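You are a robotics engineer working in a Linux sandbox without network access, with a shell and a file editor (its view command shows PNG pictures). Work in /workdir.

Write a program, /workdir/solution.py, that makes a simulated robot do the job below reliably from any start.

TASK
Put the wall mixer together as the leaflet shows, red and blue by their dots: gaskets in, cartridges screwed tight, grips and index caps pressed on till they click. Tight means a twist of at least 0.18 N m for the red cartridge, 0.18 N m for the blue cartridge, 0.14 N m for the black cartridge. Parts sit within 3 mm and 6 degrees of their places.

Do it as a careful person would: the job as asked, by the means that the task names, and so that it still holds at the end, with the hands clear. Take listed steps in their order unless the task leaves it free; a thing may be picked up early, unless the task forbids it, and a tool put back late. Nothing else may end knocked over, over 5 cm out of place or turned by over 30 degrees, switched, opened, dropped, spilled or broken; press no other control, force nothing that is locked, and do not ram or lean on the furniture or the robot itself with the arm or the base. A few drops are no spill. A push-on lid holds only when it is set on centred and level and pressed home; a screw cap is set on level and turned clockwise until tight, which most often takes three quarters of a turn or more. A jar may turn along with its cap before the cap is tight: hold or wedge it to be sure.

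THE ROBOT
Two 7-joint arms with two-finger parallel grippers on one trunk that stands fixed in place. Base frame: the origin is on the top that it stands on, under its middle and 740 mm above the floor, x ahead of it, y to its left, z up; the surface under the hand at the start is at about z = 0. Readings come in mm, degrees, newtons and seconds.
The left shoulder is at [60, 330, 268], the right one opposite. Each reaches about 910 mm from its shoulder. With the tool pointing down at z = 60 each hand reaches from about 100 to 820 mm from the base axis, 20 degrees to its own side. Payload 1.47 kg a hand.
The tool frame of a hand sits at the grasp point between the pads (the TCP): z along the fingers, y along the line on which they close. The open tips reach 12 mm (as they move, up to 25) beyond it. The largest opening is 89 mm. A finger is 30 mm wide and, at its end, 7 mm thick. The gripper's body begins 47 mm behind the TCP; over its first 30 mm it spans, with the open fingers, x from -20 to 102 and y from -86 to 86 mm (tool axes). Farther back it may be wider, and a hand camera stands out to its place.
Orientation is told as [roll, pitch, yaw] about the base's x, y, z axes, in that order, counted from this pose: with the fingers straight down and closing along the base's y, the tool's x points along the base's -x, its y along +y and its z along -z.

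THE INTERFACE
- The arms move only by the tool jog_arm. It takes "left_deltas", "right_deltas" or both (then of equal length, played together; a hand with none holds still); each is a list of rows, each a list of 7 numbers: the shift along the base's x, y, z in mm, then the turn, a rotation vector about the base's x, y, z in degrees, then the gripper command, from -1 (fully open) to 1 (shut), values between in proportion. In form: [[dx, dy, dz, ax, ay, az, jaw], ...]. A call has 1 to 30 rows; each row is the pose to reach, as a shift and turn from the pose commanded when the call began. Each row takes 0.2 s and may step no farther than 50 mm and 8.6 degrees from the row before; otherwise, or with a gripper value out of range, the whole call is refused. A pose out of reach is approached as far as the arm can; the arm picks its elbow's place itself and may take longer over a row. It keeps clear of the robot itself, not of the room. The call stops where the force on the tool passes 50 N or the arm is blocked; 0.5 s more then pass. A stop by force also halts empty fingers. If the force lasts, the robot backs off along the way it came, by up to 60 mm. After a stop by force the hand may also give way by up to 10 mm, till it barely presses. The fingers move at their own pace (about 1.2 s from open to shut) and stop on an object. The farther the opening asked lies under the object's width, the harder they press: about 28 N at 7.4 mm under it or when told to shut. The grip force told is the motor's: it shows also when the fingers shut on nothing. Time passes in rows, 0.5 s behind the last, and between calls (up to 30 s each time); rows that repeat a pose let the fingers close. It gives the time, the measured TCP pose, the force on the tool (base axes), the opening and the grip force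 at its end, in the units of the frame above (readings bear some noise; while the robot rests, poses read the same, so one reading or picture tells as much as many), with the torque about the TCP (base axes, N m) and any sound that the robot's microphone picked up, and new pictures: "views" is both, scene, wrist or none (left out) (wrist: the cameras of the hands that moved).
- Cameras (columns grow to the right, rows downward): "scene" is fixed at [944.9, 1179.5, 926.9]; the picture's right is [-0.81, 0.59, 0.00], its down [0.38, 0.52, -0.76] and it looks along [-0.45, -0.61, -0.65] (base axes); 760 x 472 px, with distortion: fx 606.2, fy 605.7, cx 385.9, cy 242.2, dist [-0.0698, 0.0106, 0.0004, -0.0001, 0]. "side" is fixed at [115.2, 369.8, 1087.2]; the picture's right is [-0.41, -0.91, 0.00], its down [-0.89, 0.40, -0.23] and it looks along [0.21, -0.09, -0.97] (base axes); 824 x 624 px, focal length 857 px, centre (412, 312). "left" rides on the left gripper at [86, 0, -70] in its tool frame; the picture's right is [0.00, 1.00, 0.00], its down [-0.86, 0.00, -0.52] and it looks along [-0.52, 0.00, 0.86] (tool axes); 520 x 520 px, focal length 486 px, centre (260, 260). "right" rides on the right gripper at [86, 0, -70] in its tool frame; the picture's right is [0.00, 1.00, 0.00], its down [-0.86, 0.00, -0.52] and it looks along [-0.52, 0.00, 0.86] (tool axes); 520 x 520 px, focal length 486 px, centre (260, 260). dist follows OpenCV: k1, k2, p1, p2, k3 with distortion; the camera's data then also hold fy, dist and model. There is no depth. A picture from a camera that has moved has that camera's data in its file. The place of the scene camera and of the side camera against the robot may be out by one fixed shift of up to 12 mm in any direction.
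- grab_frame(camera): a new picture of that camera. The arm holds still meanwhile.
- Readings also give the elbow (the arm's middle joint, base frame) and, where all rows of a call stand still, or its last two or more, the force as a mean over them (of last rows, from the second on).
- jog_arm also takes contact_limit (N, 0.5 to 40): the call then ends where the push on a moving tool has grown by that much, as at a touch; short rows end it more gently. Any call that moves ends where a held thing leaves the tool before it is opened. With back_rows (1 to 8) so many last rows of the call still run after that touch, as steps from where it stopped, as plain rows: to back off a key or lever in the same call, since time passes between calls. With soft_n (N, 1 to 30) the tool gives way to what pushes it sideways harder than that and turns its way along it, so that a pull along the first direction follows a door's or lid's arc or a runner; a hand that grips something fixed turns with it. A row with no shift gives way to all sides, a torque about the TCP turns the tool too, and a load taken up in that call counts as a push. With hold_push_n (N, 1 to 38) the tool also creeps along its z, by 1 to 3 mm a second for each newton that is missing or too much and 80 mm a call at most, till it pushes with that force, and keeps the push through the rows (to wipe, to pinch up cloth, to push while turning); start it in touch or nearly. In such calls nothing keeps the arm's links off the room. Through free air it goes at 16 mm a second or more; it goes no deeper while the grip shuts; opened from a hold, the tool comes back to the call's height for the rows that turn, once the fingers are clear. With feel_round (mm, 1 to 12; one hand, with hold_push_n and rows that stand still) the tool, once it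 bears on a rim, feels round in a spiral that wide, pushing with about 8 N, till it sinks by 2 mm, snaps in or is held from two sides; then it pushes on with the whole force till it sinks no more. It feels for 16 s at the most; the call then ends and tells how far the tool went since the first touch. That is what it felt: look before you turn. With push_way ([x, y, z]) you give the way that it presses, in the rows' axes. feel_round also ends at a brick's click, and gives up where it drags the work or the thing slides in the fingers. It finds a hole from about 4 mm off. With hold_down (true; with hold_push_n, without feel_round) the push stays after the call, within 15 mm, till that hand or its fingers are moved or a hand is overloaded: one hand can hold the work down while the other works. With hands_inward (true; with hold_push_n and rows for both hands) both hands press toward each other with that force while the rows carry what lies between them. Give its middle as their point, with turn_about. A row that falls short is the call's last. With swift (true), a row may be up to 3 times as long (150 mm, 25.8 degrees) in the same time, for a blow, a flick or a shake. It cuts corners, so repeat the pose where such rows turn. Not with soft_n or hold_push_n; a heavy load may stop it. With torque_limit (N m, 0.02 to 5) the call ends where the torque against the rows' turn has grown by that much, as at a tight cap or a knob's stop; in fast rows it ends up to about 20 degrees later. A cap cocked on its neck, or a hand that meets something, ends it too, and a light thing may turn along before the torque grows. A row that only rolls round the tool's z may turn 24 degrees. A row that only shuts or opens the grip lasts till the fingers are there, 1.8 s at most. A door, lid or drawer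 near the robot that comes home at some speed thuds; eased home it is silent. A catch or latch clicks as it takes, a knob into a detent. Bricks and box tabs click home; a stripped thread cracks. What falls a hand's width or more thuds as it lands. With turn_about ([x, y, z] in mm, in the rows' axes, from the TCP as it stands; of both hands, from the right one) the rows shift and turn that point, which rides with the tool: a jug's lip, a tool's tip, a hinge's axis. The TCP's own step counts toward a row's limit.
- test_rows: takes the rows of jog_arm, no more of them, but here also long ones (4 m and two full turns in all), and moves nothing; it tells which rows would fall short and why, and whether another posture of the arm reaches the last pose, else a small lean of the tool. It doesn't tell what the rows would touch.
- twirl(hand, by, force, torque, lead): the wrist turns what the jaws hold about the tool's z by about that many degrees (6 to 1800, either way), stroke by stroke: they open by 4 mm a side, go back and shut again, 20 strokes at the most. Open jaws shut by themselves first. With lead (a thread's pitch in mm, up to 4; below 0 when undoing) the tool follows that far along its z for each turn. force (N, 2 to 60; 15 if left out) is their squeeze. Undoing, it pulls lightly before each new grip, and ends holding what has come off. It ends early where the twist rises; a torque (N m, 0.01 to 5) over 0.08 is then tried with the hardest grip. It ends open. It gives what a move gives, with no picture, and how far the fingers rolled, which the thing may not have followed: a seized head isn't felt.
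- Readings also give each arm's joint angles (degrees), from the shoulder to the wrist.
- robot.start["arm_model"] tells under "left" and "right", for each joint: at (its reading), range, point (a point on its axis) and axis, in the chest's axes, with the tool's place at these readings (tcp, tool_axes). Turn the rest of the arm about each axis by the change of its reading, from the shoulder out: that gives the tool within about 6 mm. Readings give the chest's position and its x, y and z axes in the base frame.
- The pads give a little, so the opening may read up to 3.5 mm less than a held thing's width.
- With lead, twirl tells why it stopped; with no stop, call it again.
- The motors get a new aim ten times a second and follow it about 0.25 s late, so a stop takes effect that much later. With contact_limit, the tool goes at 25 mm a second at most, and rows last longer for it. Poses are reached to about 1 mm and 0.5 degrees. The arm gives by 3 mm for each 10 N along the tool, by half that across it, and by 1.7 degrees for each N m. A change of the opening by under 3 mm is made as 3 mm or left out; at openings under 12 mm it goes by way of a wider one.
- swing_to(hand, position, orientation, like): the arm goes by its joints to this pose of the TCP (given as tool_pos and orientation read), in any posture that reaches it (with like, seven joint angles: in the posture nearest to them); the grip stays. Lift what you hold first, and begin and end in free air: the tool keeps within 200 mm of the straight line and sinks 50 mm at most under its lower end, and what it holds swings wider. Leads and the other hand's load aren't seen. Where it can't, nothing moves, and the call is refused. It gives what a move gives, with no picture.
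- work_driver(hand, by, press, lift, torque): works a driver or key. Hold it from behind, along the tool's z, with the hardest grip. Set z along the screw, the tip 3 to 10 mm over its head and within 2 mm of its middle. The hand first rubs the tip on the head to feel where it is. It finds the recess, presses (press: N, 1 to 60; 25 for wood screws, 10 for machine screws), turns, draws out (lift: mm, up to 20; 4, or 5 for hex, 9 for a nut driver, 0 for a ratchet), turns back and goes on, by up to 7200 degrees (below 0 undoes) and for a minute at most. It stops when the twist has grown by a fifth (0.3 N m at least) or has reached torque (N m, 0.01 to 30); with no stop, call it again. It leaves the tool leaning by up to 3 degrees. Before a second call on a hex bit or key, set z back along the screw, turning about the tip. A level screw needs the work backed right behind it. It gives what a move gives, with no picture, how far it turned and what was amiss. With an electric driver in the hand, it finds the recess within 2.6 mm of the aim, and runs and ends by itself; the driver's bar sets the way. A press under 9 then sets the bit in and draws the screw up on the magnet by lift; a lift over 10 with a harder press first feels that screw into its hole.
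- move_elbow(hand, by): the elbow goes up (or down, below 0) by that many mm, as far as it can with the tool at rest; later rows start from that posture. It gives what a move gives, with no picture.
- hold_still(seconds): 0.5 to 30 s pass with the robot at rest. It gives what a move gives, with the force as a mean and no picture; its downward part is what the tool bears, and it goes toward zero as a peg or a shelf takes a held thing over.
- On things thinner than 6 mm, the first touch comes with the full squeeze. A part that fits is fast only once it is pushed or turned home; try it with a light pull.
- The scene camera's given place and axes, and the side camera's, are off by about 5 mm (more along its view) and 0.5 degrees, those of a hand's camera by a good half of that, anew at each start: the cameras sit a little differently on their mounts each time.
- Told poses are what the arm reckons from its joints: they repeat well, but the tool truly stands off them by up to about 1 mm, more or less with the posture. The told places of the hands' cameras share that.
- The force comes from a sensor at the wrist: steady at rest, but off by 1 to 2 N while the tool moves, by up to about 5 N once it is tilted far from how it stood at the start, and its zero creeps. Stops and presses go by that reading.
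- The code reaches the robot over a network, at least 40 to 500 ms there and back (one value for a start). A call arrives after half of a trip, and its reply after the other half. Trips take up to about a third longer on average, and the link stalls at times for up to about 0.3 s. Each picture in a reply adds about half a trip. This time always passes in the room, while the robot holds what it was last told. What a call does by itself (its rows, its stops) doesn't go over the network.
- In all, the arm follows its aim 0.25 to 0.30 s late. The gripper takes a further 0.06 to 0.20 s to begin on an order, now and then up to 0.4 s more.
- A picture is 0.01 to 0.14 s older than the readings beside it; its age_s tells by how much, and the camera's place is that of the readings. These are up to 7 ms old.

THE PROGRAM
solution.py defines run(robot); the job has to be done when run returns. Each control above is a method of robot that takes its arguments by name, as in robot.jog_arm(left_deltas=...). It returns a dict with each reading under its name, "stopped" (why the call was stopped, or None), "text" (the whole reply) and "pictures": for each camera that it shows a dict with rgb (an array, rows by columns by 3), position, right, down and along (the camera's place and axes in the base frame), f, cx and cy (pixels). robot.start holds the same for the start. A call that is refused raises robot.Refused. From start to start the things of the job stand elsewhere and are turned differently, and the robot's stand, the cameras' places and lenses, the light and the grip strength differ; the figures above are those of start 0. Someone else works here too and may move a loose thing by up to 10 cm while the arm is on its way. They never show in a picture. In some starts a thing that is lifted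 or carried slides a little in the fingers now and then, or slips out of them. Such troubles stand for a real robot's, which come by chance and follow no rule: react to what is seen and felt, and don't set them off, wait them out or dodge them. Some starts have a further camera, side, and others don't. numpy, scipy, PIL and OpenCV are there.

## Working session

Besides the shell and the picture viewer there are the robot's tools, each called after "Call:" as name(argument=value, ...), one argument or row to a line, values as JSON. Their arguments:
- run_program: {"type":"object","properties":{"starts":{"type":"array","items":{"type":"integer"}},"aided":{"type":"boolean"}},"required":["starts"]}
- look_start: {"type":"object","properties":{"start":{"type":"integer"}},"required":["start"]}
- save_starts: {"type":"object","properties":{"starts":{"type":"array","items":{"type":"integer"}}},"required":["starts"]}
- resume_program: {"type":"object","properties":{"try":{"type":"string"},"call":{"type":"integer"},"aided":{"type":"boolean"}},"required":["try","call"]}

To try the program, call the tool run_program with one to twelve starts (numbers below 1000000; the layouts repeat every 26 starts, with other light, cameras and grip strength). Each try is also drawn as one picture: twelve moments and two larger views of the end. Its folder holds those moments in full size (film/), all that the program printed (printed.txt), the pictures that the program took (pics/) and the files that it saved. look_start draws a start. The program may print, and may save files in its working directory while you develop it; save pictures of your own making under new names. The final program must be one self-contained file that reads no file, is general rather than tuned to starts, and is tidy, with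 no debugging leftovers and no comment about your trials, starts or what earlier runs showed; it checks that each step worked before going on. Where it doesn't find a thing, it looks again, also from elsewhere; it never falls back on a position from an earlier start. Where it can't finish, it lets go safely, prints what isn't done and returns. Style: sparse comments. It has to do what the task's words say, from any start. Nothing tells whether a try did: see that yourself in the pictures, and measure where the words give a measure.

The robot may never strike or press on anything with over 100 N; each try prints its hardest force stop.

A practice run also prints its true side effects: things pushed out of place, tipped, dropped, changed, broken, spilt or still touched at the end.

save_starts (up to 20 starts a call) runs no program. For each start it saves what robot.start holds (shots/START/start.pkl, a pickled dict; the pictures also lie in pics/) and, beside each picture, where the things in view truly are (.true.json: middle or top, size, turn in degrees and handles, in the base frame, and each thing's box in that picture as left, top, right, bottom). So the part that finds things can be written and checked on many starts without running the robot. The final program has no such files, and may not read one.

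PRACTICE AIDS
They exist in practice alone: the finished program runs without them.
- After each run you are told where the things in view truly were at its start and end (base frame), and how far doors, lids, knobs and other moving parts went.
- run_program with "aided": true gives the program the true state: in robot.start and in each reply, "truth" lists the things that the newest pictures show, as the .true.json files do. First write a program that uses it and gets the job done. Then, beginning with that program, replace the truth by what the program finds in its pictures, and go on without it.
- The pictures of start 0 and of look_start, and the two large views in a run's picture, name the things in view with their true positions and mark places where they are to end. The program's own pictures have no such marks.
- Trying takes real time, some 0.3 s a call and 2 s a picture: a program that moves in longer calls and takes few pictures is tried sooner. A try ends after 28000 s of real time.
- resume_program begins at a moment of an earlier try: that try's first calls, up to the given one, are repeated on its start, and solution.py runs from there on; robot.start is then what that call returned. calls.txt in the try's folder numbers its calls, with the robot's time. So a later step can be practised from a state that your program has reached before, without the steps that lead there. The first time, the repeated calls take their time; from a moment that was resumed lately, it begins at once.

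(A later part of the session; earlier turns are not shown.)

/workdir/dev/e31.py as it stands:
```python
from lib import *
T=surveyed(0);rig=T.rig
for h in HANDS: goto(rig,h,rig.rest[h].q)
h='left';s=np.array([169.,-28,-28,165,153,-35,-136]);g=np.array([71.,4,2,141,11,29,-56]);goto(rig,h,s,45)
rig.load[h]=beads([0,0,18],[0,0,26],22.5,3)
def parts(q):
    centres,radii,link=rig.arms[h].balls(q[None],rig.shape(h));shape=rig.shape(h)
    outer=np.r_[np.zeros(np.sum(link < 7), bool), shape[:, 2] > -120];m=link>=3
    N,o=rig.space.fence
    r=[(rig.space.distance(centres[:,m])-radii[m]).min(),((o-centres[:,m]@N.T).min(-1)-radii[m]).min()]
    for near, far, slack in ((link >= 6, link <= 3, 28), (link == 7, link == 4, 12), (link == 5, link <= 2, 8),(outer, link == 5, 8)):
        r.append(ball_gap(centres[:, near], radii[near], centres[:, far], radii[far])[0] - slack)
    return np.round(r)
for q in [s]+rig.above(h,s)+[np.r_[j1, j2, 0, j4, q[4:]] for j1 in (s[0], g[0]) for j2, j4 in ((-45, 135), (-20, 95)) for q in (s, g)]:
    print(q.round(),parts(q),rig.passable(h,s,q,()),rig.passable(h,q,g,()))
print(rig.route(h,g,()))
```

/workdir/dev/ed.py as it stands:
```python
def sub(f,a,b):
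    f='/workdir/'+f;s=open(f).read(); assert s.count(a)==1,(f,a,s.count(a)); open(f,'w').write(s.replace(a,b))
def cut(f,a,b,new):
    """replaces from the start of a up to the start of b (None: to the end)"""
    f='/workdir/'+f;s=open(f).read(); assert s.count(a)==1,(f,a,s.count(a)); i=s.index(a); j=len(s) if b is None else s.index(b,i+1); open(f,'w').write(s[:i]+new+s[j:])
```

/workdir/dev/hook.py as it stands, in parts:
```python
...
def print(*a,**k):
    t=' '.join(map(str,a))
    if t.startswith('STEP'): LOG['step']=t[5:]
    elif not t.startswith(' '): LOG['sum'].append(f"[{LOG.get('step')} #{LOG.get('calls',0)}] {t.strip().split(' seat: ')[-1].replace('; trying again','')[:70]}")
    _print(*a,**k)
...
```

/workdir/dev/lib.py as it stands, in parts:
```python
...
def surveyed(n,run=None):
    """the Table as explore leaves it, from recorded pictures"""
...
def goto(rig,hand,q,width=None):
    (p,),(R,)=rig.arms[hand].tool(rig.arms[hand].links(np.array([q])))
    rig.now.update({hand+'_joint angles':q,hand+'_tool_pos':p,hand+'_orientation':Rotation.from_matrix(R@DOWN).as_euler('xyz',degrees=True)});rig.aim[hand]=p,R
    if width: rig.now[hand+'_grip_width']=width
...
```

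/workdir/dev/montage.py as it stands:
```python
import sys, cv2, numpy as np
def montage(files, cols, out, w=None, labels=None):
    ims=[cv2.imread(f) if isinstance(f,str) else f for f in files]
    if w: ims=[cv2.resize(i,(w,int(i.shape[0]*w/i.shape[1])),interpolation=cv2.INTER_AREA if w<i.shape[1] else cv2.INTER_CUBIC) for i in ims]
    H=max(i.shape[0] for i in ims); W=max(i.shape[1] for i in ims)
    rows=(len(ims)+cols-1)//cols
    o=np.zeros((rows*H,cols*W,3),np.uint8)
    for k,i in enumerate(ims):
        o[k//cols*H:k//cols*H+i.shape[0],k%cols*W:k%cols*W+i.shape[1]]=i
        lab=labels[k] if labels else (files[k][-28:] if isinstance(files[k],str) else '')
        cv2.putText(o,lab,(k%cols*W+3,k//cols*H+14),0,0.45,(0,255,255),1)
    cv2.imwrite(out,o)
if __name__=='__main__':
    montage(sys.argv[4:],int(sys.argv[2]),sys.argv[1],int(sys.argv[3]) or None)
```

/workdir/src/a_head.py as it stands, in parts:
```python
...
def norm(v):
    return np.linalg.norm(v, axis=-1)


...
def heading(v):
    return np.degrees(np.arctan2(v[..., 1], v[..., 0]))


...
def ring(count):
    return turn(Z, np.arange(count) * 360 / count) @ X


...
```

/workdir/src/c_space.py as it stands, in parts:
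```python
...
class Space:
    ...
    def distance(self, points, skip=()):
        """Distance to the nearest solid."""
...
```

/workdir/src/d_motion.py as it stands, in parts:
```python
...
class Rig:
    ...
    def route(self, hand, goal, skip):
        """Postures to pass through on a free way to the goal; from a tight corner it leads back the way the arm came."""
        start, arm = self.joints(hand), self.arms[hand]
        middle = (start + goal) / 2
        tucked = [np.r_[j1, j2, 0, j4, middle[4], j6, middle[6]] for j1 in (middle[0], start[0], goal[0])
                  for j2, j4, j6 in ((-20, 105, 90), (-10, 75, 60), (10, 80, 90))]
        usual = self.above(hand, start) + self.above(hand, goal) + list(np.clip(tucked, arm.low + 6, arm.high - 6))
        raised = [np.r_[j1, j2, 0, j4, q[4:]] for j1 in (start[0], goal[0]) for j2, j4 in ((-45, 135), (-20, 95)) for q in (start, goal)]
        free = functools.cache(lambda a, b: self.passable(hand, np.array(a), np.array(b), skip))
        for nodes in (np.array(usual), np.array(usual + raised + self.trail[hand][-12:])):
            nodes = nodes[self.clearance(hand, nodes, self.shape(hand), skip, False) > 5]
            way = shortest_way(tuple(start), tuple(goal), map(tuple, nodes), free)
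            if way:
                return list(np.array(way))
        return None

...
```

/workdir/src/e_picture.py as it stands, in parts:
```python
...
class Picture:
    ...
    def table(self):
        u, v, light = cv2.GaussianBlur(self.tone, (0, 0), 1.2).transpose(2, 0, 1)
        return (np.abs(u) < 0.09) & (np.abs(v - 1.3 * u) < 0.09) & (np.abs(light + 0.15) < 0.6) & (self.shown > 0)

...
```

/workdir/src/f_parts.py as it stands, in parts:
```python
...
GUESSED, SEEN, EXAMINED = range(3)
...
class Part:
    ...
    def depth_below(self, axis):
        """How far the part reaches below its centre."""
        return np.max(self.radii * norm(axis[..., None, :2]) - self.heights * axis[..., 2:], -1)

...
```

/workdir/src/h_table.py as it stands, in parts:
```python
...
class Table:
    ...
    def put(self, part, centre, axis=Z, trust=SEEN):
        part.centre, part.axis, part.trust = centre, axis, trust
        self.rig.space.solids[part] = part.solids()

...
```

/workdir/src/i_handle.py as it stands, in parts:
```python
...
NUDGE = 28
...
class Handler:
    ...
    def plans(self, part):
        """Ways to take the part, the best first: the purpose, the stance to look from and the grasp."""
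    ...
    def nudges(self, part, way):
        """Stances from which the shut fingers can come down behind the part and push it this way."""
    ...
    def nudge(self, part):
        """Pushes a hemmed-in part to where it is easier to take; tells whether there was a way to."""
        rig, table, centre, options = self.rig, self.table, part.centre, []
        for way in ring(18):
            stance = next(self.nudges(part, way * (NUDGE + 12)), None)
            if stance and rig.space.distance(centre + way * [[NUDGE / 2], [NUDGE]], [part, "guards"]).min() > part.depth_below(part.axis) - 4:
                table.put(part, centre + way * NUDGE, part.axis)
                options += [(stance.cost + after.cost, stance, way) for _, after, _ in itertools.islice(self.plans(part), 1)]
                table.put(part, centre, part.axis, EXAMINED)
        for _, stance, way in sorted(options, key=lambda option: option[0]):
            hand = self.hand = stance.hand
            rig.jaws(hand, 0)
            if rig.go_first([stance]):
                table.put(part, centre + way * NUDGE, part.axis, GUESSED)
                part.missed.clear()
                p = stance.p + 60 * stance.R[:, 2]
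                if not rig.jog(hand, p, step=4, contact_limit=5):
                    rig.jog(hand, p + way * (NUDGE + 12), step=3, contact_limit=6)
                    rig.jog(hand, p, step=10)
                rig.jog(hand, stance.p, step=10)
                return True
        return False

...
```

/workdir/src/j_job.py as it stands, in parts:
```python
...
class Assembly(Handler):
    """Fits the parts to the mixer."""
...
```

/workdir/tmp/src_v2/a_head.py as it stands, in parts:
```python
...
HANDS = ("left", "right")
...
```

```bash
cd /workdir && PYTHONPATH=dev python3 - <<'E'
from ed import *
sub('src/d_motion.py','''for j2, j4 in ((-45, 135), (-20, 95)) for q in (start, goal)]''','''for q in (start, goal)
                  for j2, j4 in ((-70, 150), (-60, 110), (-25, 110))]''')
E
./py dev/e31.py | tail -4;  timeout 300 ./py dev/t_kin.py drop 4 250 45 | grep -v "^route"
(timeout 1100 ./py dev/t_kin.py move 5 300 > tmp/k1.txt 2>&1 &) ; (timeout 1100 ./py dev/t_kin.py drop 6 150 > tmp/k2.txt 2>&1 &); sleep 480; cat tmp/k1.txt tmp/k2.txt
```

```text
[ 71. -45.   0. 135.  11.  29. -56.] [153. 356. 231. 203. 151.  88.] False True
[  71.  -20.    0.   95.  153.  -35. -136.] [153. 274. 163. 145. 207.  95.] False False
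[ 71. -20.   0.  95.  11.  29. -56.] [153. 272. 232. 203. 207.  88.] False False
[array([ 169.,  -60.,    0.,  110.,  153.,  -35., -136.]), array([ 71., -70.,   0., 150.,  11.,  29., -56.]), array([ 71.,   4.,   2., 141.,  11.,  29., -56.])]
45 L 0 grip [-40. 181.  15.] [ 351. -248.   15.] [0. 0. 1.] ok ['look3', 'lstand', 'lfit'] 5s
drop ok 1 bad 0
19 L 13 gasket [ 166. -311.    2.] [ -40. -126.    2.] [0. 0. 1.] LOST no hand can get at the gasket ['look3', 'nudge'] 1s
32 L 11 gasket [350. 342.   2.] [-39. -86.   2.] [0. 0. 1.] LOST no hand can get at the gasket ['look3', 'nudge'] 2s
45 L 6 gasket [ 126. -253.    2.] [ -97. -165.    2.] [0. 0. 1.] LOST no hand can get at the gasket ['look3', 'nudge'] 1s
```

```bash
cd /workdir && pkill -f "t_kin.py drop"; PYTHONPATH=dev python3 - <<'E'
from ed import *
cut('src/i_handle.py',"            if stance and rig.space.distance(centre + way","        for _, stance, way in sorted(options",'''            for far in NUDGE * np.arange(1, 4):
                room = rig.space.distance(centre + way * [[far - NUDGE / 2], [far]], [part, "guards"]).min()
                if not stance or room < part.depth_below(part.axis) - 4:
                    break
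                table.put(part, centre + way * far, part.axis)
                plan = next(self.plans(part), None)
                table.put(part, centre, part.axis, EXAMINED)
                if plan:
                    options.append((stance.cost + plan[1].cost + 10 * far, stance, way))
                    break
''')
E
timeout 500 ./py dev/t_kin.py drop 6 250 19 32 45 | grep -v "^route"; cat tmp/k1.txt
```

```text
19 L 13 gasket [ 166. -311.    2.] [ -40. -126.    2.] [0. 0. 1.] LOST no hand can get at the gasket ['look3', 'nudge'] 2s
32 L 11 gasket [350. 342.   2.] [-39. -86.   2.] [0. 0. 1.] ok ['look3', 'nudge', 'look3', 'nudge', 'look3', 'lfit'] 11s
45 L 6 gasket [ 126. -253.    2.] [ -97. -165.    2.] [0. 0. 1.] LOST no hand can get at the gasket ['look3', 'nudge'] 1s
drop ok 1 bad 2
```

```bash
cd /workdir && cat > dev/e32.py <<'E'
from lib import *
for n,c in ((13,[166,-311,2.]),(6,[126,-253,2.]),(3,[176,-346,2.])):
    T=surveyed(n);rig=T.rig;A=Assembly(T)
    for h in HANDS: goto(rig,h,rig.rest[h].q)
    part=T.parts[0];c=np.array(c);T.put(part,c,Z,EXAMINED)
    print(n,[(p.name,(p.centre-c).round()) for p in T.parts[1:] if norm(p.centre-c)<100], 'base',rig.arms['right'].shoulder-c)
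    print(' '.join(f"{heading(w):.0f}:{'S' if next(A.nudges(part,w*40),None) else '-'}{rig.space.distance(c+w*[[14],[28],[42],[56],[70],[84]],[part,'guards']).round().astype(int)}" for w in ring(9)))
E
./py dev/e32.py; cat tmp/k1.txt
```

```text
13 [('sleeve', array([ 16., -84.,  14.]))] base [-106.  -19.  266.]
0:-[47 33 19  5 -2 -2] 40:-[50 40 29 18  7 -2] 80:-[47 49 37 26 15  3] 120:-[38 36 30 16  2 -2] 160:-[30 19  8  0 -4 -4] -160:-[28 14  1 -4 -4 -4] -120:-[33 26 21 17 16 18] -80:-[43 36 22  8 -4 -4] -40:-[50 40 29 18  7 -2]
6 [] base [-65.9 -76.9 266.1]
0:-[17  9  1  7 19 17] 40:-[11 -2 -2 -2 -2 -2] 80:-[12 -1 -2 -2 -2 -3] 120:-[18 12  6 -1 -2  3] 160:-[28 29 29 31 35 40] -160:-[23 12  2 -4 -4 -4] -120:-[22  8 -4 -4 -4 -4] -80:-[27 20 15 13 12 15] -40:-[26 28 29 35 45 37]
3 [('sleeve', array([ 11., -90.,  14.]))] base [-115.87   15.92  266.  ]
0:-[36 22  8 -2 -2 -2] 40:-[40 29 18  7 -2 -2] 80:-[48 45 43 41 38 33] 120:-[43 36 31 28 26 27] 160:-[37 24 10 -3 -4 -4] -160:-[39 27 16  6 -2 -4] -120:S[46 44 40 35 29 15] -80:S[48 41 27 13 -1 -4] -40:-[40 29 18  8 -2 -2]
```

```bash
cd /workdir && sleep 200; cat tmp/k1.txt; pkill -f t_kin.py; ./build dev/hook.py
```

```text
1953 solution.py
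```

Call:
run_program(
  starts=[2635,2606,2608,2610,2611,2612,2613,2614],
  aided=true,
)

```text
start 2635: the program ran to its end; ended at 1256 s after 495 calls; force stops 0; side effects: none; picture: runs/050_start2635/film.png
truly, at the start (base frame, mm): fibre gasket middle [120.0, -135.0, 20.0], turned -100.0 degrees; chrome sleeve middle [81.0, -465.0, 16.0], turned 65.0 degrees; fibre gasket middle [107.0, -203.0, 20.0], turned -100.0 degrees; chrome sleeve middle [202.0, -481.0, 16.0], turned -33.0 degrees; chrome sleeve middle [351.0, -575.0, 16.0], turned 22.0 degrees; red cartridge middle [378.0, -261.0, 16.0], turned 21.0 degrees; red banded grip middle [401.0, -718.0, 15.0], turned 137.0 degrees; red index cap middle [24.0, -82.0, 5.0], turned 47.0 degrees; blue cartridge middle [295.0, -157.0, 13.0], turned -126.0 degrees; blue banded grip middle [238.0, -557.0, 15.0], turned -140.0 degrees; blue index cap middle [238.0, -1.0, 5.0], turned 65.0 degrees; black cartridge middle [360.0, -154.0, 13.0], turned 98.0 degrees; black diverter grip middle [216.0, -635.0, 14.0], turned -121.0 degrees; cartridge block middle [139.0, -174.0, 11.0], turned -100.0 degrees
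truly, at the end (base frame, mm): fibre gasket middle [300.0, -272.0, 98.0], turned 148.0 degrees; chrome sleeve middle [300.0, -427.0, 104.0], turned 139.0 degrees; fibre gasket middle [300.0, -428.0, 98.0], turned -177.0 degrees; chrome sleeve middle [301.0, -350.0, 104.0], turned 27.0 degrees; chrome sleeve middle [301.0, -272.0, 104.0], turned 69.0 degrees; red cartridge middle [300.0, -272.0, 112.0], turned -33.0 degrees; red banded grip middle [300.0, -272.0, 142.0], turned 137.0 degrees; red index cap middle [300.0, -272.0, 156.0], turned 61.0 degrees; blue cartridge middle [300.0, -428.0, 112.0], turned 133.0 degrees; blue banded grip middle [300.0, -428.0, 142.0], turned -96.0 degrees; blue index cap middle [300.0, -428.0, 156.0], turned 52.0 degrees; black cartridge middle [300.0, -350.0, 111.0], turned -180.0 degrees; black diverter grip middle [300.0, -350.0, 140.0], turned -76.0 degrees
                                                                                                                                                                                                                                                                                                                                                                                                                                                                                                                                                                                                                                                                                                                                                                                                                                                                                                                                                                                                                                                                                                                                                                                                                                                                                                                                                                                                                                                                                                                                             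                                                                                                                                                                                                                                                                                                                                                                                                                                                                                                                                                                                                                                                                                                                                                                                                                                                                                                                                                                         
SUMMARY t=1256 cpu=84 [gasket red 0 #46] the part slipped out of the fingers

start 2606: the program ran to its end; ended at 1033 s after 394 calls; force stops 0; side effects: none; picture: runs/050_start2606/film.png
truly, at the start (base frame, mm): fibre gasket middle [173.0, -103.0, 20.0], turned -123.0 degrees; chrome sleeve middle [111.0, -462.0, 16.0], turned 18.0 degrees; fibre gasket middle [135.0, -162.0, 20.0], turned -123.0 degrees; chrome sleeve middle [389.0, -689.0, 16.0], turned 138.0 degrees; chrome sleeve middle [160.0, -601.0, 16.0], turned 71.0 degrees; red cartridge middle [378.0, -203.0, 13.0], turned -104.0 degrees; red banded grip middle [250.0, -747.0, 15.0], turned -145.0 degrees; red index cap middle [311.0, 2.0, 5.0], turned -146.0 degrees; blue cartridge middle [441.0, 0.0, 13.0], turned 149.0 degrees; blue banded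 grip middle [318.0, -573.0, 15.0], turned -16.0 degrees; blue index cap middle [181.0, 46.0, 5.0], turned -117.0 degrees; black cartridge middle [334.0, -98.0, 13.0], turned -72.0 degrees; black diverter grip middle [197.0, -497.0, 14.0], turned -19.0 degrees; cartridge block middle [176.0, -147.0, 11.0], turned -123.0 degrees
truly, at the end (base frame, mm): fibre gasket middle [300.0, -272.0, 98.0], turned -134.0 degrees; chrome sleeve middle [300.0, -428.0, 104.0], turned 2.0 degrees; fibre gasket middle [300.0, -428.0, 98.0], turned -141.0 degrees; chrome sleeve middle [301.0, -272.0, 104.0], turned 153.0 degrees; chrome sleeve middle [301.0, -350.0, 104.0], turned 101.0 degrees; red cartridge middle [300.0, -272.0, 112.0], turned 43.0 degrees; red banded grip middle [300.0, -272.0, 142.0], turned -69.0 degrees; red index cap middle [300.0, -272.0, 156.0], turned -161.0 degrees; blue cartridge middle [300.0, -428.0, 112.0], turned -137.0 degrees; blue banded grip middle [300.0, -428.0, 142.0], turned -16.0 degrees; blue index cap middle [300.0, -428.0, 156.0], turned -147.0 degrees; black cartridge middle [300.0, -350.0, 111.0], turned 60.0 degrees; black diverter grip middle [300.0, -350.0, 140.0], turned -33.0 degrees
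                                                                                                                                                                                                                                                                                                                                                                                                                                                                                                                                                                                                                                                                                                                                                                                                                                                                                                                                                                                                                                                                                                                                                                                                                                                                                                                                                                                                                                                                                                                                                                                                                                                                                                                                                                                                                                                                                                                                                                                                                                                                                                                                                                                                                                                                                                                                                                                                                                                                                                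                                                                            
SUMMARY t=1033 cpu=64

start 2608: the program ran to its end; ended at 1212 s after 402 calls; force stops 0; side effects: none; picture: runs/050_start2608/film.png
truly, at the start (base frame, mm): fibre gasket middle [555.0, 586.0, 20.0], turned -118.0 degrees; chrome sleeve middle [326.0, -8.0, 16.0], turned 84.0 degrees; fibre gasket middle [522.0, 524.0, 20.0], turned -118.0 degrees; chrome sleeve middle [489.0, 194.0, 16.0], turned 5.0 degrees; chrome sleeve middle [155.0, 100.0, 16.0], turned 129.0 degrees; red cartridge middle [588.0, 299.0, 13.0], turned 84.0 degrees; red banded grip middle [158.0, 274.0, 15.0], turned -123.0 degrees; red index cap middle [512.0, 725.0, 5.0], turned -102.0 degrees; blue cartridge middle [629.0, 372.0, 13.0], turned 173.0 degrees; blue banded grip middle [303.0, 108.0, 15.0], turned 47.0 degrees; blue index cap middle [710.0, 606.0, 5.0], turned -1.0 degrees; black cartridge middle [678.0, 479.0, 13.0], turned 179.0 degrees; black diverter grip middle [230.0, 179.0, 14.0], turned -42.0 degrees; wall mixer leaflet middle [679.0, 128.0, 133.0], turned -124.0 degrees; cartridge block middle [561.0, 543.0, 11.0], turned -118.0 degrees
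truly, at the end (base frame, mm): fibre gasket middle [369.0, 228.0, 98.0], turned 148.0 degrees; chrome sleeve middle [480.0, 337.0, 104.0], turned 129.0 degrees; chrome sleeve middle [425.0, 283.0, 104.0], turned 6.0 degrees; chrome sleeve middle [370.0, 228.0, 104.0], turned 144.0 degrees; red cartridge middle [479.0, 338.0, 112.0], turned -96.0 degrees; red banded grip middle [479.0, 338.0, 142.0], turned -122.0 degrees; red index cap middle [479.0, 338.0, 156.0], turned -100.0 degrees; blue cartridge middle [369.0, 228.0, 112.0], turned 74.0 degrees; blue banded grip middle [369.0, 228.0, 142.0], turned 47.0 degrees; blue index cap middle [369.0, 228.0, 156.0], turned -60.0 degrees; black cartridge middle [424.0, 283.0, 111.0], turned -87.0 degrees; black diverter grip middle [424.0, 283.0, 140.0], turned 33.0 degrees
                                                                                                                                                                                                                                                                                                                                                                                                                                                                                                                                                                                                                                                                                                                                                                                                                                                                                                                                                                                                                                                                                                                                                                                                                                                                                                                                                                                                                                                                                                                                                                                                                           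                                                                                                                                                                                                                                                                                                                                                                                                                                                                                                                                                                                                                                                                                                                                                                                                                                                                                                                                                 
SUMMARY t=1212 cpu=64

start 2610: the program ran to its end; ended at 1104 s after 408 calls; force stops 0; side effects: none; picture: runs/050_start2610/film.png
truly, at the start (base frame, mm): fibre gasket middle [428.0, 586.0, 20.0], turned -152.0 degrees; chrome sleeve middle [238.0, 388.0, 16.0], turned 179.0 degrees; fibre gasket middle [366.0, 553.0, 20.0], turned -152.0 degrees; chrome sleeve middle [194.0, 107.0, 16.0], turned 46.0 degrees; chrome sleeve middle [102.0, -25.0, 16.0], turned -162.0 degrees; red cartridge middle [371.0, 493.0, 32.0], turned -152.0 degrees; red banded grip middle [191.0, -86.0, 15.0], turned 10.0 degrees; red index cap middle [471.0, 733.0, 5.0], turned 39.0 degrees; blue cartridge middle [614.0, 510.0, 13.0], turned 41.0 degrees; blue banded grip middle [130.0, 143.0, 15.0], turned -96.0 degrees; blue index cap middle [553.0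, 630.0, 5.0], turned 132.0 degrees; black cartridge middle [453.0, 340.0, 13.0], turned 96.0 degrees; black diverter grip middle [265.0, -28.0, 14.0], turned -72.0 degrees; wall mixer leaflet middle [553.0, 120.0, 133.0], turned -120.0 degrees; cartridge block middle [410.0, 547.0, 11.0], turned -152.0 degrees
truly, at the end (base frame, mm): fibre gasket middle [263.0, 192.0, 98.0], turned 113.0 degrees; chrome sleeve middle [263.0, 192.0, 104.0], turned 119.0 degrees; fibre gasket middle [374.0, 303.0, 98.0], turned -168.0 degrees; chrome sleeve middle [374.0, 302.0, 104.0], turned 61.0 degrees; chrome sleeve middle [319.0, 247.0, 104.0], turned -102.0 degrees; red cartridge middle [373.0, 303.0, 112.0], turned -177.0 degrees; red banded grip middle [373.0, 303.0, 141.0], turned 56.0 degrees; red index cap middle [373.0, 303.0, 156.0], turned 8.0 degrees; blue cartridge middle [263.0, 192.0, 112.0], turned -26.0 degrees; blue banded grip middle [263.0, 192.0, 141.0], turned -96.0 degrees; blue index cap middle [263.0, 192.0, 156.0], turned -3.0 degrees; black cartridge middle [318.0, 247.0, 111.0], turned -15.0 degrees; black diverter grip middle [318.0, 247.0, 140.0], turned -57.0 degrees
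                                                                                                                                                                                                                                                                                                                                                                                                                                                                                                                                                                                                                                                                                                                                                                                                                                                                                                                                                                                                                                                                                                                                                                                                                                                                                                                                                                                                                                                                                                                                                                                                                                                                                                                                                                                                                                                                                                                                                                                                                                                                                                                                                                                                                                                                                                                                                                                                                                                                                                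                                                                            
SUMMARY t=1104 cpu=53

start 2611: the program ran to its end; ended at 1045 s after 367 calls; force stops 0; side effects: none; picture: runs/050_start2611/film.png
truly, at the start (base frame, mm): fibre gasket middle [504.0, 526.0, 20.0], turned -142.0 degrees; chrome sleeve middle [165.0, 254.0, 16.0], turned -105.0 degrees; fibre gasket middle [449.0, 483.0, 20.0], turned -142.0 degrees; chrome sleeve middle [217.0, 352.0, 16.0], turned -80.0 degrees; chrome sleeve middle [67.0, 159.0, 16.0], turned -81.0 degrees; red cartridge middle [614.0, 354.0, 13.0], turned 152.0 degrees; red banded grip middle [173.0, -14.0, 15.0], turned -108.0 degrees; red index cap middle [672.0, 660.0, 5.0], turned 164.0 degrees; blue cartridge middle [564.0, 612.0, 13.0], turned -148.0 degrees; blue banded grip middle [252.0, 125.0, 15.0], turned 98.0 degrees; blue index cap middle [661.0, 554.0, 5.0], turned 2.0 degrees; black cartridge middle [511.0, 461.0, 32.0], turned -108.0 degrees; black diverter grip middle [313.0, -86.0, 14.0], turned -91.0 degrees; wall mixer leaflet middle [590.0, 57.0, 133.0], turned -145.0 degrees; cartridge block middle [493.0, 484.0, 11.0], turned -142.0 degrees
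truly, at the end (base frame, mm): fibre gasket middle [444.0, 303.0, 98.0], turned 173.0 degrees; chrome sleeve middle [388.0, 247.0, 104.0], turned -120.0 degrees; fibre gasket middle [334.0, 192.0, 98.0], turned 156.0 degrees; chrome sleeve middle [334.0, 192.0, 104.0], turned -126.0 degrees; chrome sleeve middle [444.0, 302.0, 104.0], turned -36.0 degrees; red cartridge middle [444.0, 303.0, 112.0], turned -47.0 degrees; red banded grip middle [444.0, 303.0, 142.0], turned -63.0 degrees; red index cap middle [444.0, 303.0, 156.0], turned 149.0 degrees; blue cartridge middle [334.0, 192.0, 112.0], turned 7.0 degrees; blue banded grip middle [334.0, 192.0, 142.0], turned 127.0 degrees; blue index cap middle [334.0, 192.0, 156.0], turned -45.0 degrees; black cartridge middle [389.0, 247.0, 111.0], turned -151.0 degrees; black diverter grip middle [389.0, 247.0, 140.0], turned -75.0 degrees
                                                                                                                                                                                                                                                                                                                                                                                                                                                                                                                                                                                                                                                                                                                                                                                                                                                                                                                                                                                                                                                                                                                                                                                                                                                                                                                                                                                                                                                                                                                                                       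                                                                                                                                                                                                                                                                                                                                                                                                                                                                                                                                                                                                                                                                                                                                                                                                                                                                                                                                                                                                                     
SUMMARY t=1045 cpu=59

start 2612: the program ran to its end; ended at 968 s after 326 calls; force stops 0; side effects: none; picture: runs/050_start2612/film.png
truly, at the start (base frame, mm): fibre gasket middle [492.0, 580.0, 20.0], turned -158.0 degrees; chrome sleeve middle [248.0, 349.0, 16.0], turned -34.0 degrees; fibre gasket middle [427.0, 554.0, 20.0], turned -158.0 degrees; chrome sleeve middle [226.0, 179.0, 16.0], turned 3.0 degrees; chrome sleeve middle [193.0, 273.0, 16.0], turned -122.0 degrees; red cartridge middle [590.0, 371.0, 13.0], turned -85.0 degrees; red banded grip middle [138.0, 86.0, 15.0], turned 128.0 degrees; red index cap middle [562.0, 665.0, 5.0], turned -47.0 degrees; blue cartridge middle [536.0, 539.0, 32.0], turned -141.0 degrees; blue banded grip middle [253.0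, 62.0, 15.0], turned -107.0 degrees; blue index cap middle [637.0, 465.0, 5.0], turned -57.0 degrees; black cartridge middle [480.0, 516.0, 32.0], turned -124.0 degrees; black diverter grip middle [209.0, -2.0, 14.0], turned 15.0 degrees; wall mixer leaflet middle [512.0, 40.0, 133.0], turned -145.0 degrees; cartridge block middle [469.0, 543.0, 11.0], turned -158.0 degrees
truly, at the end (base frame, mm): fibre gasket middle [334.0, 192.0, 98.0], turned 128.0 degrees; chrome sleeve middle [444.0, 303.0, 104.0], turned -124.0 degrees; fibre gasket middle [444.0, 302.0, 98.0], turned 157.0 degrees; chrome sleeve middle [334.0, 192.0, 104.0], turned 48.0 degrees; chrome sleeve middle [388.0, 248.0, 104.0], turned -137.0 degrees; red cartridge middle [444.0, 303.0, 112.0], turned 57.0 degrees; red banded grip middle [444.0, 303.0, 142.0], turned 158.0 degrees; red index cap middle [444.0, 303.0, 156.0], turned -47.0 degrees; blue cartridge middle [334.0, 192.0, 112.0], turned -136.0 degrees; blue banded grip middle [334.0, 192.0, 142.0], turned -61.0 degrees; blue index cap middle [334.0, 192.0, 156.0], turned -43.0 degrees; black cartridge middle [389.0, 247.0, 111.0], turned 180.0 degrees; black diverter grip middle [389.0, 247.0, 140.0], turned 46.0 degrees
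                                                                                                                                                                                                                                                                                                                                                                                                                                                                                                                                                                                                                                                                                                                                                                                                                                                                                                                                                                                                                                                                                                                                                                                                                                                                                                                                                                                                                                                                                                                                                                                                                                                                                                                                                                                                                                                                                                                                                                                                                                                                                                                                                                                                                                                                                                                                                                                                                                                                                                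                                                                             
SUMMARY t=968 cpu=36

start 2613: the program ran to its end; ended at 1159 s after 401 calls; force stops 0; side effects: none; picture: runs/050_start2613/film.png
truly, at the start (base frame, mm): fibre gasket middle [99.0, -123.0, 20.0], turned -64.0 degrees; chrome sleeve middle [182.0, -396.0, 16.0], turned 70.0 degrees; fibre gasket middle [130.0, -186.0, 20.0], turned -64.0 degrees; chrome sleeve middle [77.0, -466.0, 16.0], turned 85.0 degrees; chrome sleeve middle [87.0, -651.0, 16.0], turned 49.0 degrees; red cartridge middle [319.0, -172.0, 13.0], turned 37.0 degrees; red banded grip middle [246.0, -706.0, 15.0], turned 108.0 degrees; red index cap middle [249.0, 4.0, 5.0], turned 113.0 degrees; blue cartridge middle [269.0, -83.0, 13.0], turned 113.0 degrees; blue banded grip middle [194.0, -582.0, 15.0], turned -141.0 degrees; blue index cap middle [452.0, -19.0, 5.0], turned 13.0 degrees; black cartridge middle [184.0, -67.0, 13.0], turned 85.0 degrees; black diverter grip middle [357.0, -576.0, 14.0], turned 157.0 degrees; cartridge block middle [138.0, -144.0, 11.0], turned -64.0 degrees; wall mixer leaflet middle [533.0, -383.0, 133.0], turned -93.0 degrees
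truly, at the end (base frame, mm): fibre gasket middle [300.0, -428.0, 98.0], turned 25.0 degrees; chrome sleeve middle [300.0, -272.0, 104.0], turned 116.0 degrees; fibre gasket middle [300.0, -272.0, 98.0], turned -78.0 degrees; chrome sleeve middle [300.0, -428.0, 104.0], turned 131.0 degrees; chrome sleeve middle [300.0, -351.0, 104.0], turned 79.0 degrees; red cartridge middle [300.0, -272.0, 112.0], turned 118.0 degrees; red banded grip middle [300.0, -272.0, 142.0], turned -178.0 degrees; red index cap middle [300.0, -272.0, 156.0], turned 98.0 degrees; blue cartridge middle [300.0, -428.0, 112.0], turned -64.0 degrees; blue banded grip middle [300.0, -428.0, 142.0], turned -111.0 degrees; blue index cap middle [300.0, -428.0, 156.0], turned -107.0 degrees; black cartridge middle [300.0, -350.0, 111.0], turned -15.0 degrees; black diverter grip middle [300.0, -350.0, 140.0], turned 156.0 degrees
                                                                                                                                                                                                                                                                                                                                                                                                                                                                                                                                                                                                                                                                                                                                                                                                                                                                                                                                                                                                                                                                                                                                                                                                                                                                                                                                                                                                                                                                                                                                           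                                                                                                                                                                                                                                                                                                                                                                                                                                                                                                                                                                                                                                                                                                                                                                                                                                                                                                                                                                                                                                 
SUMMARY t=1159 cpu=59

start 2614: the program ran to its end; ended at 1291 s after 480 calls; force stops 0; side effects: none; picture: runs/050_start2614/film.png
truly, at the start (base frame, mm): fibre gasket middle [528.0, 614.0, 20.0], turned -149.0 degrees; chrome sleeve middle [351.0, 417.0, 16.0], turned -25.0 degrees; fibre gasket middle [468.0, 578.0, 20.0], turned -149.0 degrees; chrome sleeve middle [211.0, 121.0, 16.0], turned 176.0 degrees; chrome sleeve middle [311.0, 29.0, 16.0], turned -110.0 degrees; red cartridge middle [577.0, 307.0, 13.0], turned 163.0 degrees; red banded grip middle [281.0, -70.0, 15.0], turned -4.0 degrees; red index cap middle [768.0, 652.0, 5.0], turned -24.0 degrees; blue cartridge middle [751.0, 418.0, 13.0], turned -41.0 degrees; blue banded grip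 middle [263.0, 197.0, 15.0], turned 145.0 degrees; blue index cap middle [697.0, 394.0, 5.0], turned 127.0 degrees; black cartridge middle [634.0, 498.0, 13.0], turned -36.0 degrees; black diverter grip middle [127.0, 238.0, 14.0], turned 70.0 degrees; wall mixer leaflet middle [641.0, 110.0, 133.0], turned -138.0 degrees; cartridge block middle [511.0, 573.0, 11.0], turned -149.0 degrees
truly, at the end (base frame, mm): fibre gasket middle [370.0, 228.0, 98.0], turned -165.0 degrees; chrome sleeve middle [370.0, 228.0, 104.0], turned -55.0 degrees; fibre gasket middle [480.0, 338.0, 98.0], turned 178.0 degrees; chrome sleeve middle [425.0, 283.0, 104.0], turned -139.0 degrees; chrome sleeve middle [480.0, 338.0, 104.0], turned -80.0 degrees; red cartridge middle [479.0, 338.0, 112.0], turned -46.0 degrees; red banded grip middle [479.0, 338.0, 142.0], turned 28.0 degrees; red index cap middle [479.0, 338.0, 156.0], turned -52.0 degrees; blue cartridge middle [369.0, 228.0, 112.0], turned 86.0 degrees; blue banded grip middle [369.0, 228.0, 142.0], turned -171.0 degrees; blue index cap middle [369.0, 228.0, 156.0], turned 37.0 degrees; black cartridge middle [424.0, 283.0, 111.0], turned 75.0 degrees; black diverter grip middle [424.0, 283.0, 140.0], turned 131.0 degrees
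                                                                                                                                                                                                                                                                                                                                                                                                                                                                                                                                                                                                                                                                                                                                                                                                                                                                                                                                                                                                                                                                                                                                                                                                                                                                                                                                                                                                                                                                                                                                                                                                                                                                                                                                                                                                                                                                                                                                                                                                                                                                                                                                                                                                                                                                                                                                                                                                                                                                                                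                               
SUMMARY t=1291 cpu=85 [grip red 0 #332] the fingers missed the grip
```

Call:
run_program(
  starts=[2600,2602,2604,2607,2609,2615,2627,2629,2632,2639],
  aided=true,
)

```text
start 2600: the program ran to its end; ended at 1193 s after 389 calls; force stops 0; side effects: none; picture: runs/051_start2600/film.png
truly, at the start (base frame, mm): fibre gasket middle [406.0, 497.0, 20.0], turned -139.0 degrees; chrome sleeve middle [261.0, 297.0, 16.0], turned -178.0 degrees; fibre gasket middle [353.0, 452.0, 20.0], turned -139.0 degrees; chrome sleeve middle [233.0, -25.0, 16.0], turned -16.0 degrees; chrome sleeve middle [109.0, 13.0, 16.0], turned 147.0 degrees; red cartridge middle [511.0, 384.0, 13.0], turned -83.0 degrees; red banded grip middle [54.0, 178.0, 15.0], turned -73.0 degrees; red index cap middle [598.0, 659.0, 5.0], turned -50.0 degrees; blue cartridge middle [712.0, 387.0, 13.0], turned 91.0 degrees; blue banded grip middle [272.0, 60.0, 15.0], turned -170.0 degrees; blue index cap middle [664.0, 550.0, 5.0], turned -54.0 degrees; black cartridge middle [415.0, 433.0, 32.0], turned -105.0 degrees; black diverter grip middle [204.0, 100.0, 14.0], turned 55.0 degrees; wall mixer leaflet middle [520.0, 14.0, 133.0], turned -129.0 degrees; cartridge block middle [397.0, 455.0, 11.0], turned -139.0 degrees
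truly, at the end (base frame, mm): fibre gasket middle [444.0, 303.0, 98.0], turned -169.0 degrees; chrome sleeve middle [333.0, 192.0, 104.0], turned 180.0 degrees; chrome sleeve middle [389.0, 247.0, 104.0], turned 14.0 degrees; chrome sleeve middle [444.0, 303.0, 104.0], turned 177.0 degrees; red cartridge middle [444.0, 303.0, 112.0], turned 88.0 degrees; red banded grip middle [444.0, 303.0, 142.0], turned 16.0 degrees; red index cap middle [444.0, 303.0, 156.0], turned -34.0 degrees; blue cartridge middle [334.0, 192.0, 112.0], turned -141.0 degrees; blue banded grip middle [334.0, 192.0, 142.0], turned -154.0 degrees; blue index cap middle [334.0, 192.0, 156.0], turned -38.0 degrees; black cartridge middle [389.0, 247.0, 111.0], turned -121.0 degrees; black diverter grip middle [389.0, 247.0, 140.0], turned 70.0 degrees
                                                                                                                                                                                                                                                                                                                                                                                                                                                                                                                                                                                                                                                                                                                                                                                                                                                                                                                                                                                                                                                                                                                                                                                                                                                                                                                                                                                                                                                                                                                                                                                                                        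                                                                                                                                                                                                                                                                                                                                                                                                                                                                                                                                                                                                                                                                                                                                                                                                                                                                                         
SUMMARY t=1193 cpu=65 [cartridge blue 1 #187] the part slipped out of the fingers

start 2602: the program ran to its end; ended at 1280 s after 460 calls; force stops 1, the hardest at 50 N; side effects: none; picture: runs/051_start2602/film.png
truly, at the start (base frame, mm): fibre gasket middle [660.0, -278.0, 20.0], turned 148.0 degrees; chrome sleeve middle [470.0, -167.0, 16.0], turned -6.0 degrees; fibre gasket middle [601.0, -241.0, 20.0], turned 148.0 degrees; chrome sleeve middle [405.0, 16.0, 16.0], turned -140.0 degrees; chrome sleeve middle [58.0, -176.0, 16.0], turned 146.0 degrees; red cartridge middle [544.0, -383.0, 15.0], turned -42.0 degrees; red banded grip middle [218.0, -82.0, 15.0], turned 124.0 degrees; red index cap middle [710.0, -479.0, 5.0], turned -38.0 degrees; blue cartridge middle [642.0, -523.0, 13.0], turned 177.0 degrees; blue banded grip middle [189.0, -277.0, 15.0], turned -25.0 degrees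; blue index cap middle [667.0, -621.0, 5.0], turned 109.0 degrees; black cartridge middle [591.0, -428.0, 13.0], turned -10.0 degrees; black diverter grip middle [325.0, -86.0, 14.0], turned 172.0 degrees; wall mixer leaflet middle [317.0, -561.0, 133.0], turned 151.0 degrees; cartridge block middle [617.0, -281.0, 11.0], turned 148.0 degrees
truly, at the end (base frame, mm): fibre gasket middle [445.0, -373.0, 98.0], turned 133.0 degrees; chrome sleeve middle [389.0, -318.0, 104.0], turned -51.0 degrees; fibre gasket middle [334.0, -262.0, 98.0], turned 133.0 degrees; chrome sleeve middle [334.0, -263.0, 104.0], turned 70.0 degrees; chrome sleeve middle [445.0, -373.0, 104.0], turned 27.0 degrees; red cartridge middle [444.0, -373.0, 112.0], turned -64.0 degrees; red banded grip middle [444.0, -373.0, 142.0], turned 19.0 degrees; red index cap middle [444.0, -373.0, 156.0], turned -23.0 degrees; blue cartridge middle [334.0, -263.0, 112.0], turned 150.0 degrees; blue banded grip middle [334.0, -263.0, 142.0], turned -10.0 degrees; blue index cap middle [334.0, -263.0, 156.0], turned 107.0 degrees; black cartridge middle [389.0, -318.0, 111.0], turned 60.0 degrees; black diverter grip middle [389.0, -318.0, 140.0], turned 156.0 degrees
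                                                                                                                                                                                                                                                                                                                                                                                                                                                                                                                                                                                                                                                                                                                                                                                                                                                                                                                                                                                                                                                                                                                                                                                                                                                                                                                                                                                                                                                                                                                                                                                                                                                                                                                                                                                                                                                                                                                                                                                                                                                                                                                                                                                                                                                                                                                                                                                                                                                                                                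                           
SUMMARY t=1280 cpu=81 [sleeve red 0 #262] the fingers missed the sleeve

start 2604: the program ran to its end; ended at 695 s after 224 calls; force stops 0; side effects: none; picture: runs/051_start2604/film.png
truly, at the start (base frame, mm): fibre gasket middle [312.0, 550.0, 20.0], turned -130.0 degrees; chrome sleeve middle [143.0, 145.0, 16.0], turned -170.0 degrees; fibre gasket middle [268.0, 496.0, 20.0], turned -130.0 degrees; chrome sleeve middle [280.0, 79.0, 16.0], turned 15.0 degrees; chrome sleeve middle [35.0, 223.0, 16.0], turned -52.0 degrees; red cartridge middle [446.0, 404.0, 13.0], turned 114.0 degrees; red banded grip middle [148.0, -108.0, 15.0], turned 86.0 degrees; red index cap middle [415.0, 659.0, 5.0], turned 147.0 degrees; blue cartridge middle [553.0, 524.0, 13.0], turned -56.0 degrees; blue banded grip middle [76.0, 53.0, 15.0], turned -133.0 degrees; blue index cap middle [722.0, 475.0, 5.0], turned -144.0 degrees; black cartridge middle [332.0, 488.0, 32.0], turned -96.0 degrees; black diverter grip middle [300.0, -50.0, 14.0], turned 119.0 degrees; cartridge block middle [310.0, 506.0, 11.0], turned -130.0 degrees; wall mixer leaflet middle [589.0, 124.0, 133.0], turned -144.0 degrees
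truly, at the end (base frame, mm): fibre gasket middle [373.0, 303.0, 98.0], turned -146.0 degrees; chrome sleeve middle [143.0, 145.0, 16.0], turned -170.0 degrees; fibre gasket middle [264.0, 195.0, 101.0], turned 160.0 degrees; chrome sleeve middle [280.0, 79.0, 16.0], turned 15.0 degrees; chrome sleeve middle [35.0, 223.0, 16.0], turned -52.0 degrees; red cartridge middle [373.0, 303.0, 112.0], turned -106.0 degrees; red banded grip middle [148.0, -108.0, 15.0], turned 86.0 degrees; red index cap middle [415.0, 659.0, 5.0], turned 147.0 degrees; blue cartridge middle [263.0, 192.0, 115.0], turned -16.0 degrees; blue banded grip middle [76.0, 53.0, 15.0], turned -133.0 degrees; blue index cap middle [722.0, 475.0, 5.0], turned -144.0 degrees; black cartridge middle [318.0, 247.0, 111.0], turned -111.0 degrees; black diverter grip middle [300.0, -50.0, 14.0], turned 119.0 degrees
                                                                                                                                                                                                                                                                                                                                                                                                                                                                                                                                                                                                                                                                                                                                                                                                                                                                                                                                                                                                                                                                                                                                                                                                                                                                                                                                                                                                                                                                                                                                                                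                                                                                                                                                                                                                                                                                                                                                                                                                                                                                                                                                                                                                                                                                                                                                                                                                                                                                                               
SUMMARY t=695 cpu=35 [cartridge blue 1 #223] Stopped: the blue cartridge does not screw home. Not done: cartridge o

start 2607: the program ran to its end; ended at 938 s after 341 calls; force stops 0; side effects: none; picture: runs/051_start2607/film.png
truly, at the start (base frame, mm): fibre gasket middle [487.0, 670.0, 20.0], turned -122.0 degrees; chrome sleeve middle [116.0, 476.0, 16.0], turned 130.0 degrees; fibre gasket middle [450.0, 611.0, 20.0], turned -122.0 degrees; chrome sleeve middle [189.0, 200.0, 16.0], turned -80.0 degrees; chrome sleeve middle [325.0, 448.0, 16.0], turned 43.0 degrees; red cartridge middle [484.0, 561.0, 32.0], turned -122.0 degrees; red banded grip middle [156.0, 123.0, 15.0], turned -153.0 degrees; red index cap middle [632.0, 737.0, 5.0], turned 153.0 degrees; blue cartridge middle [635.0, 549.0, 13.0], turned 136.0 degrees; blue banded grip middle [329.0, 155.0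, 15.0], turned 11.0 degrees; blue index cap middle [673.0, 624.0, 5.0], turned 150.0 degrees; black cartridge middle [495.0, 433.0, 16.0], turned 8.0 degrees; black diverter grip middle [237.0, 89.0, 14.0], turned 71.0 degrees; wall mixer leaflet middle [621.0, 183.0, 133.0], turned -146.0 degrees; cartridge block middle [491.0, 627.0, 11.0], turned -122.0 degrees
truly, at the end (base frame, mm): fibre gasket middle [444.0, 374.0, 98.0], turned 176.0 degrees; chrome sleeve middle [445.0, 374.0, 104.0], turned 55.0 degrees; fibre gasket middle [334.0, 263.0, 98.0], turned 146.0 degrees; chrome sleeve middle [334.0, 263.0, 104.0], turned -65.0 degrees; chrome sleeve middle [389.0, 318.0, 104.0], turned 12.0 degrees; red cartridge middle [444.0, 373.0, 112.0], turned -136.0 degrees; red banded grip middle [444.0, 373.0, 142.0], turned -64.0 degrees; red index cap middle [444.0, 373.0, 156.0], turned -164.0 degrees; blue cartridge middle [334.0, 263.0, 112.0], turned -31.0 degrees; blue banded grip middle [334.0, 263.0, 142.0], turned 11.0 degrees; blue index cap middle [334.0, 263.0, 156.0], turned -166.0 degrees; black cartridge middle [389.0, 318.0, 111.0], turned -67.0 degrees; black diverter grip middle [389.0, 318.0, 140.0], turned 86.0 degrees
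                                                                                                                                                                                                                                                                                                                                                                                                                                                                                                                                                                                                                                                                                                                                                                                                                                                                                                                                                                                                                                                                                                                                                                                                                                                                                                                                                                                                                                                                                                                                                                                                                                                                                                                                                                                                                                                                                                                                                                                                                                                                                                                                                                                                                                                                                                                                                                                                                                                                                                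                                                                             
SUMMARY t=938 cpu=45

start 2609: the program did not end by itself; ended at 50 s after 34 calls; force stops 0; side effects: none; picture: runs/051_start2609/film.png
truly, at the start (base frame, mm): fibre gasket middle [120.0, -135.0, 20.0], turned -100.0 degrees; chrome sleeve middle [81.0, -465.0, 16.0], turned 65.0 degrees; fibre gasket middle [107.0, -203.0, 20.0], turned -100.0 degrees; chrome sleeve middle [202.0, -481.0, 16.0], turned -33.0 degrees; chrome sleeve middle [351.0, -575.0, 16.0], turned 22.0 degrees; red cartridge middle [378.0, -261.0, 16.0], turned 21.0 degrees; red banded grip middle [402.0, -718.0, 15.0], turned 137.0 degrees; red index cap middle [24.0, -82.0, 5.0], turned 47.0 degrees; blue cartridge middle [295.0, -157.0, 13.0], turned -126.0 degrees; blue banded grip middle [238.0, -557.0, 15.0], turned -140.0 degrees; blue index cap middle [238.0, -1.0, 5.0], turned 65.0 degrees; black cartridge middle [360.0, -154.0, 13.0], turned 98.0 degrees; black diverter grip middle [217.0, -635.0, 14.0], turned -121.0 degrees; cartridge block middle [139.0, -174.0, 11.0], turned -100.0 degrees
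truly, at the end (base frame, mm): fibre gasket middle [120.0, -135.0, 20.0], turned -100.0 degrees; chrome sleeve middle [81.0, -465.0, 16.0], turned 65.0 degrees; fibre gasket middle [107.0, -203.0, 20.0], turned -100.0 degrees; chrome sleeve middle [202.0, -481.0, 16.0], turned -33.0 degrees; chrome sleeve middle [351.0, -575.0, 16.0], turned 22.0 degrees; red cartridge middle [378.0, -261.0, 16.0], turned 21.0 degrees; red banded grip middle [402.0, -718.0, 15.0], turned 137.0 degrees; red index cap middle [24.0, -82.0, 5.0], turned 47.0 degrees; blue cartridge middle [295.0, -157.0, 13.0], turned -126.0 degrees; blue banded grip middle [238.0, -557.0, 15.0], turned -140.0 degrees; blue index cap middle [238.0, -1.0, 5.0], turned 65.0 degrees; black cartridge middle [360.0, -154.0, 13.0], turned 98.0 degrees; black diverter grip middle [217.0, -635.0, 14.0], turned -121.0 degrees; wall mixer leaflet middle [556.0, -487.0, 133.0], turned -90.0 degrees; cartridge block middle [139.0, -174.0, 11.0], turned -100.0 degrees
 [0.1, 0.2, -0.2] w 88.8 0.0  
   #2 2 jog_a r [68.5, -729.8, 419.3] [0, 0, 0] F [0.1, 0.3, -0.7] w 88.8 0.1  
   #3 6 swing l [259.7, 330.3, 559.8] [0, 0, -180] q [0, -32, 0, 86, 0, 126, 0]  dq 1 F [0.0, 0.1, 0.0] w 88.8 0.2  
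   #4 8 swing r [143.0, -490.8, 414.5] [0, 31, -20] q [-44, -32, 1, 116, -14, 124, 151]  dq 1 F [-0.2, 0.4, 0.0] w 88.8 0.0  
   pic 1 explore 
   #6 9 swing l [248.3, 261.6, 559.5] [0, 0, 160] q [19, -32, 0, 86, 0, 126, 0]  dq 1 F [0.5, 0.5, -0.1] w 88.8 0.0  
   #7 13 swing r [138.5, -54.3, 414.4] [0, 31, -120] q [81, -60, 1, 141, -11, 70, 22]  dq 3 F [-0.2, -0.3, 0.8] w 88.8 0.1  
   pic 2 sweep 
   #9 15 swing r [368.7, -45.7, 414.1] [0, 31, -140] q [43, -34, 1, 129, -2, 54, 4]  dq 1 F [-0.1, -0.4, 0.7] w 88.8 0.0  
   pic 3 sweep 
   #11 17 swing r [419.6, -240.5, 414.1] [0, 31, -180] q [20, -43, -1, 134, -12, 60, 23]  dq 0 F [0.1, -0.1, -0.1] w 88.8 0.1  
   pic 4 sweep 
   #13 19 swing r [421.9, -447.6, 414.6] [0, 31, 160] q [-16, -42, -1, 134, -2, 57, 4]  dq 1 F [0.1, 0.3, -0.4] w 88.8 0.0  
   pic 5 sweep 
   #15 21 swing r [368.7, -636.9, 414.3] [0, 31, 140] q [-45, -31, -1, 127, 4, 53, -8]  dq 1 F [0.2, 0.3, -0.9] w 88.8 0.0  
   pic 6 sweep 
   #17 23 swing r [151.9, -622.4, 414.6] [0, 31, 100] q [-67, -56, -1, 140, -8, 66, 14]  dq 1 F [0.4, 0.5, -1.2] w 88.8 0.1  
   pic 7 sweep 
   #19 26 swing r [144.4, -412.7, 415.0] [0, 31, 80] q [22, -66, 3, 133, -29, 126, 108]  dq 1 F [0.4, 0.5, -0.9] w 88.8 0.0  
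   pic 8 sweep 
   #21 29 swing r [118.3, -218.1, 415.1] [0, 31, 120] q [87, -44, 4, 123, -16, 127, 142]  dq 7 F [0.4, 0.4, -0.8] w 88.8 0.0  
   pic 9 sweep 
   #23 36 swing r [265.0, -235.5, 125.0] [0, 0, -80] q [26, -46, -1, 172, -1, 54, -74]  dq 1 F [-0.2, 0.1, -0.1] w 88.8 0.0  
   pic 10 calibrate 
   #25 38 swing r [246.9, -254.8, 124.6] [0, 0, 0] q [61, -68, -44, 172, -42, 74, -125]  dq 2 F [0.2, 0.0, 0.3] w 88.8 0.1  
   pic 11 calibrate 
   #27 40 swing r [243.6, -349.7, 241.8] [0, 15, 0] q [56, -67, -40, 148, -27, 104, -143]  dq 1 F [0.3, 0.6, -0.7] w 88.8 0.1  
   pic 12 calibrate 
   #29 41 swing r [246.7, -444.6, 124.6] [0, 0, 0] q [32, -88, -60, 166, -60, 95, -160]  dq 3 F [0.0, 0.0, 0.3] w 88.8 0.0  
   pic 13 calibrate 
   #31 47 swing r [263.8, -465.7, 124.9] [0, 0, 80] q [-34, -39, 0, 168, 0, 51, 66]  dq 0 F [0.1, -0.1, 0.0] w 88.8 0.0  
   pic 14 calibrate 
   #33 50 swing r [350.4, -350.8, 227.3] [0, 0, -180] q [-3, -36, -1, 149, -1, 67, -3]  dq 1 F [0.0, -0.1, 0.0] w 88.8 0.1  
   pic 15 calibrate

start 2615: the program ran to its end; ended at 1347 s after 519 calls; force stops 0; side effects: none; picture: runs/051_start2615/film.png
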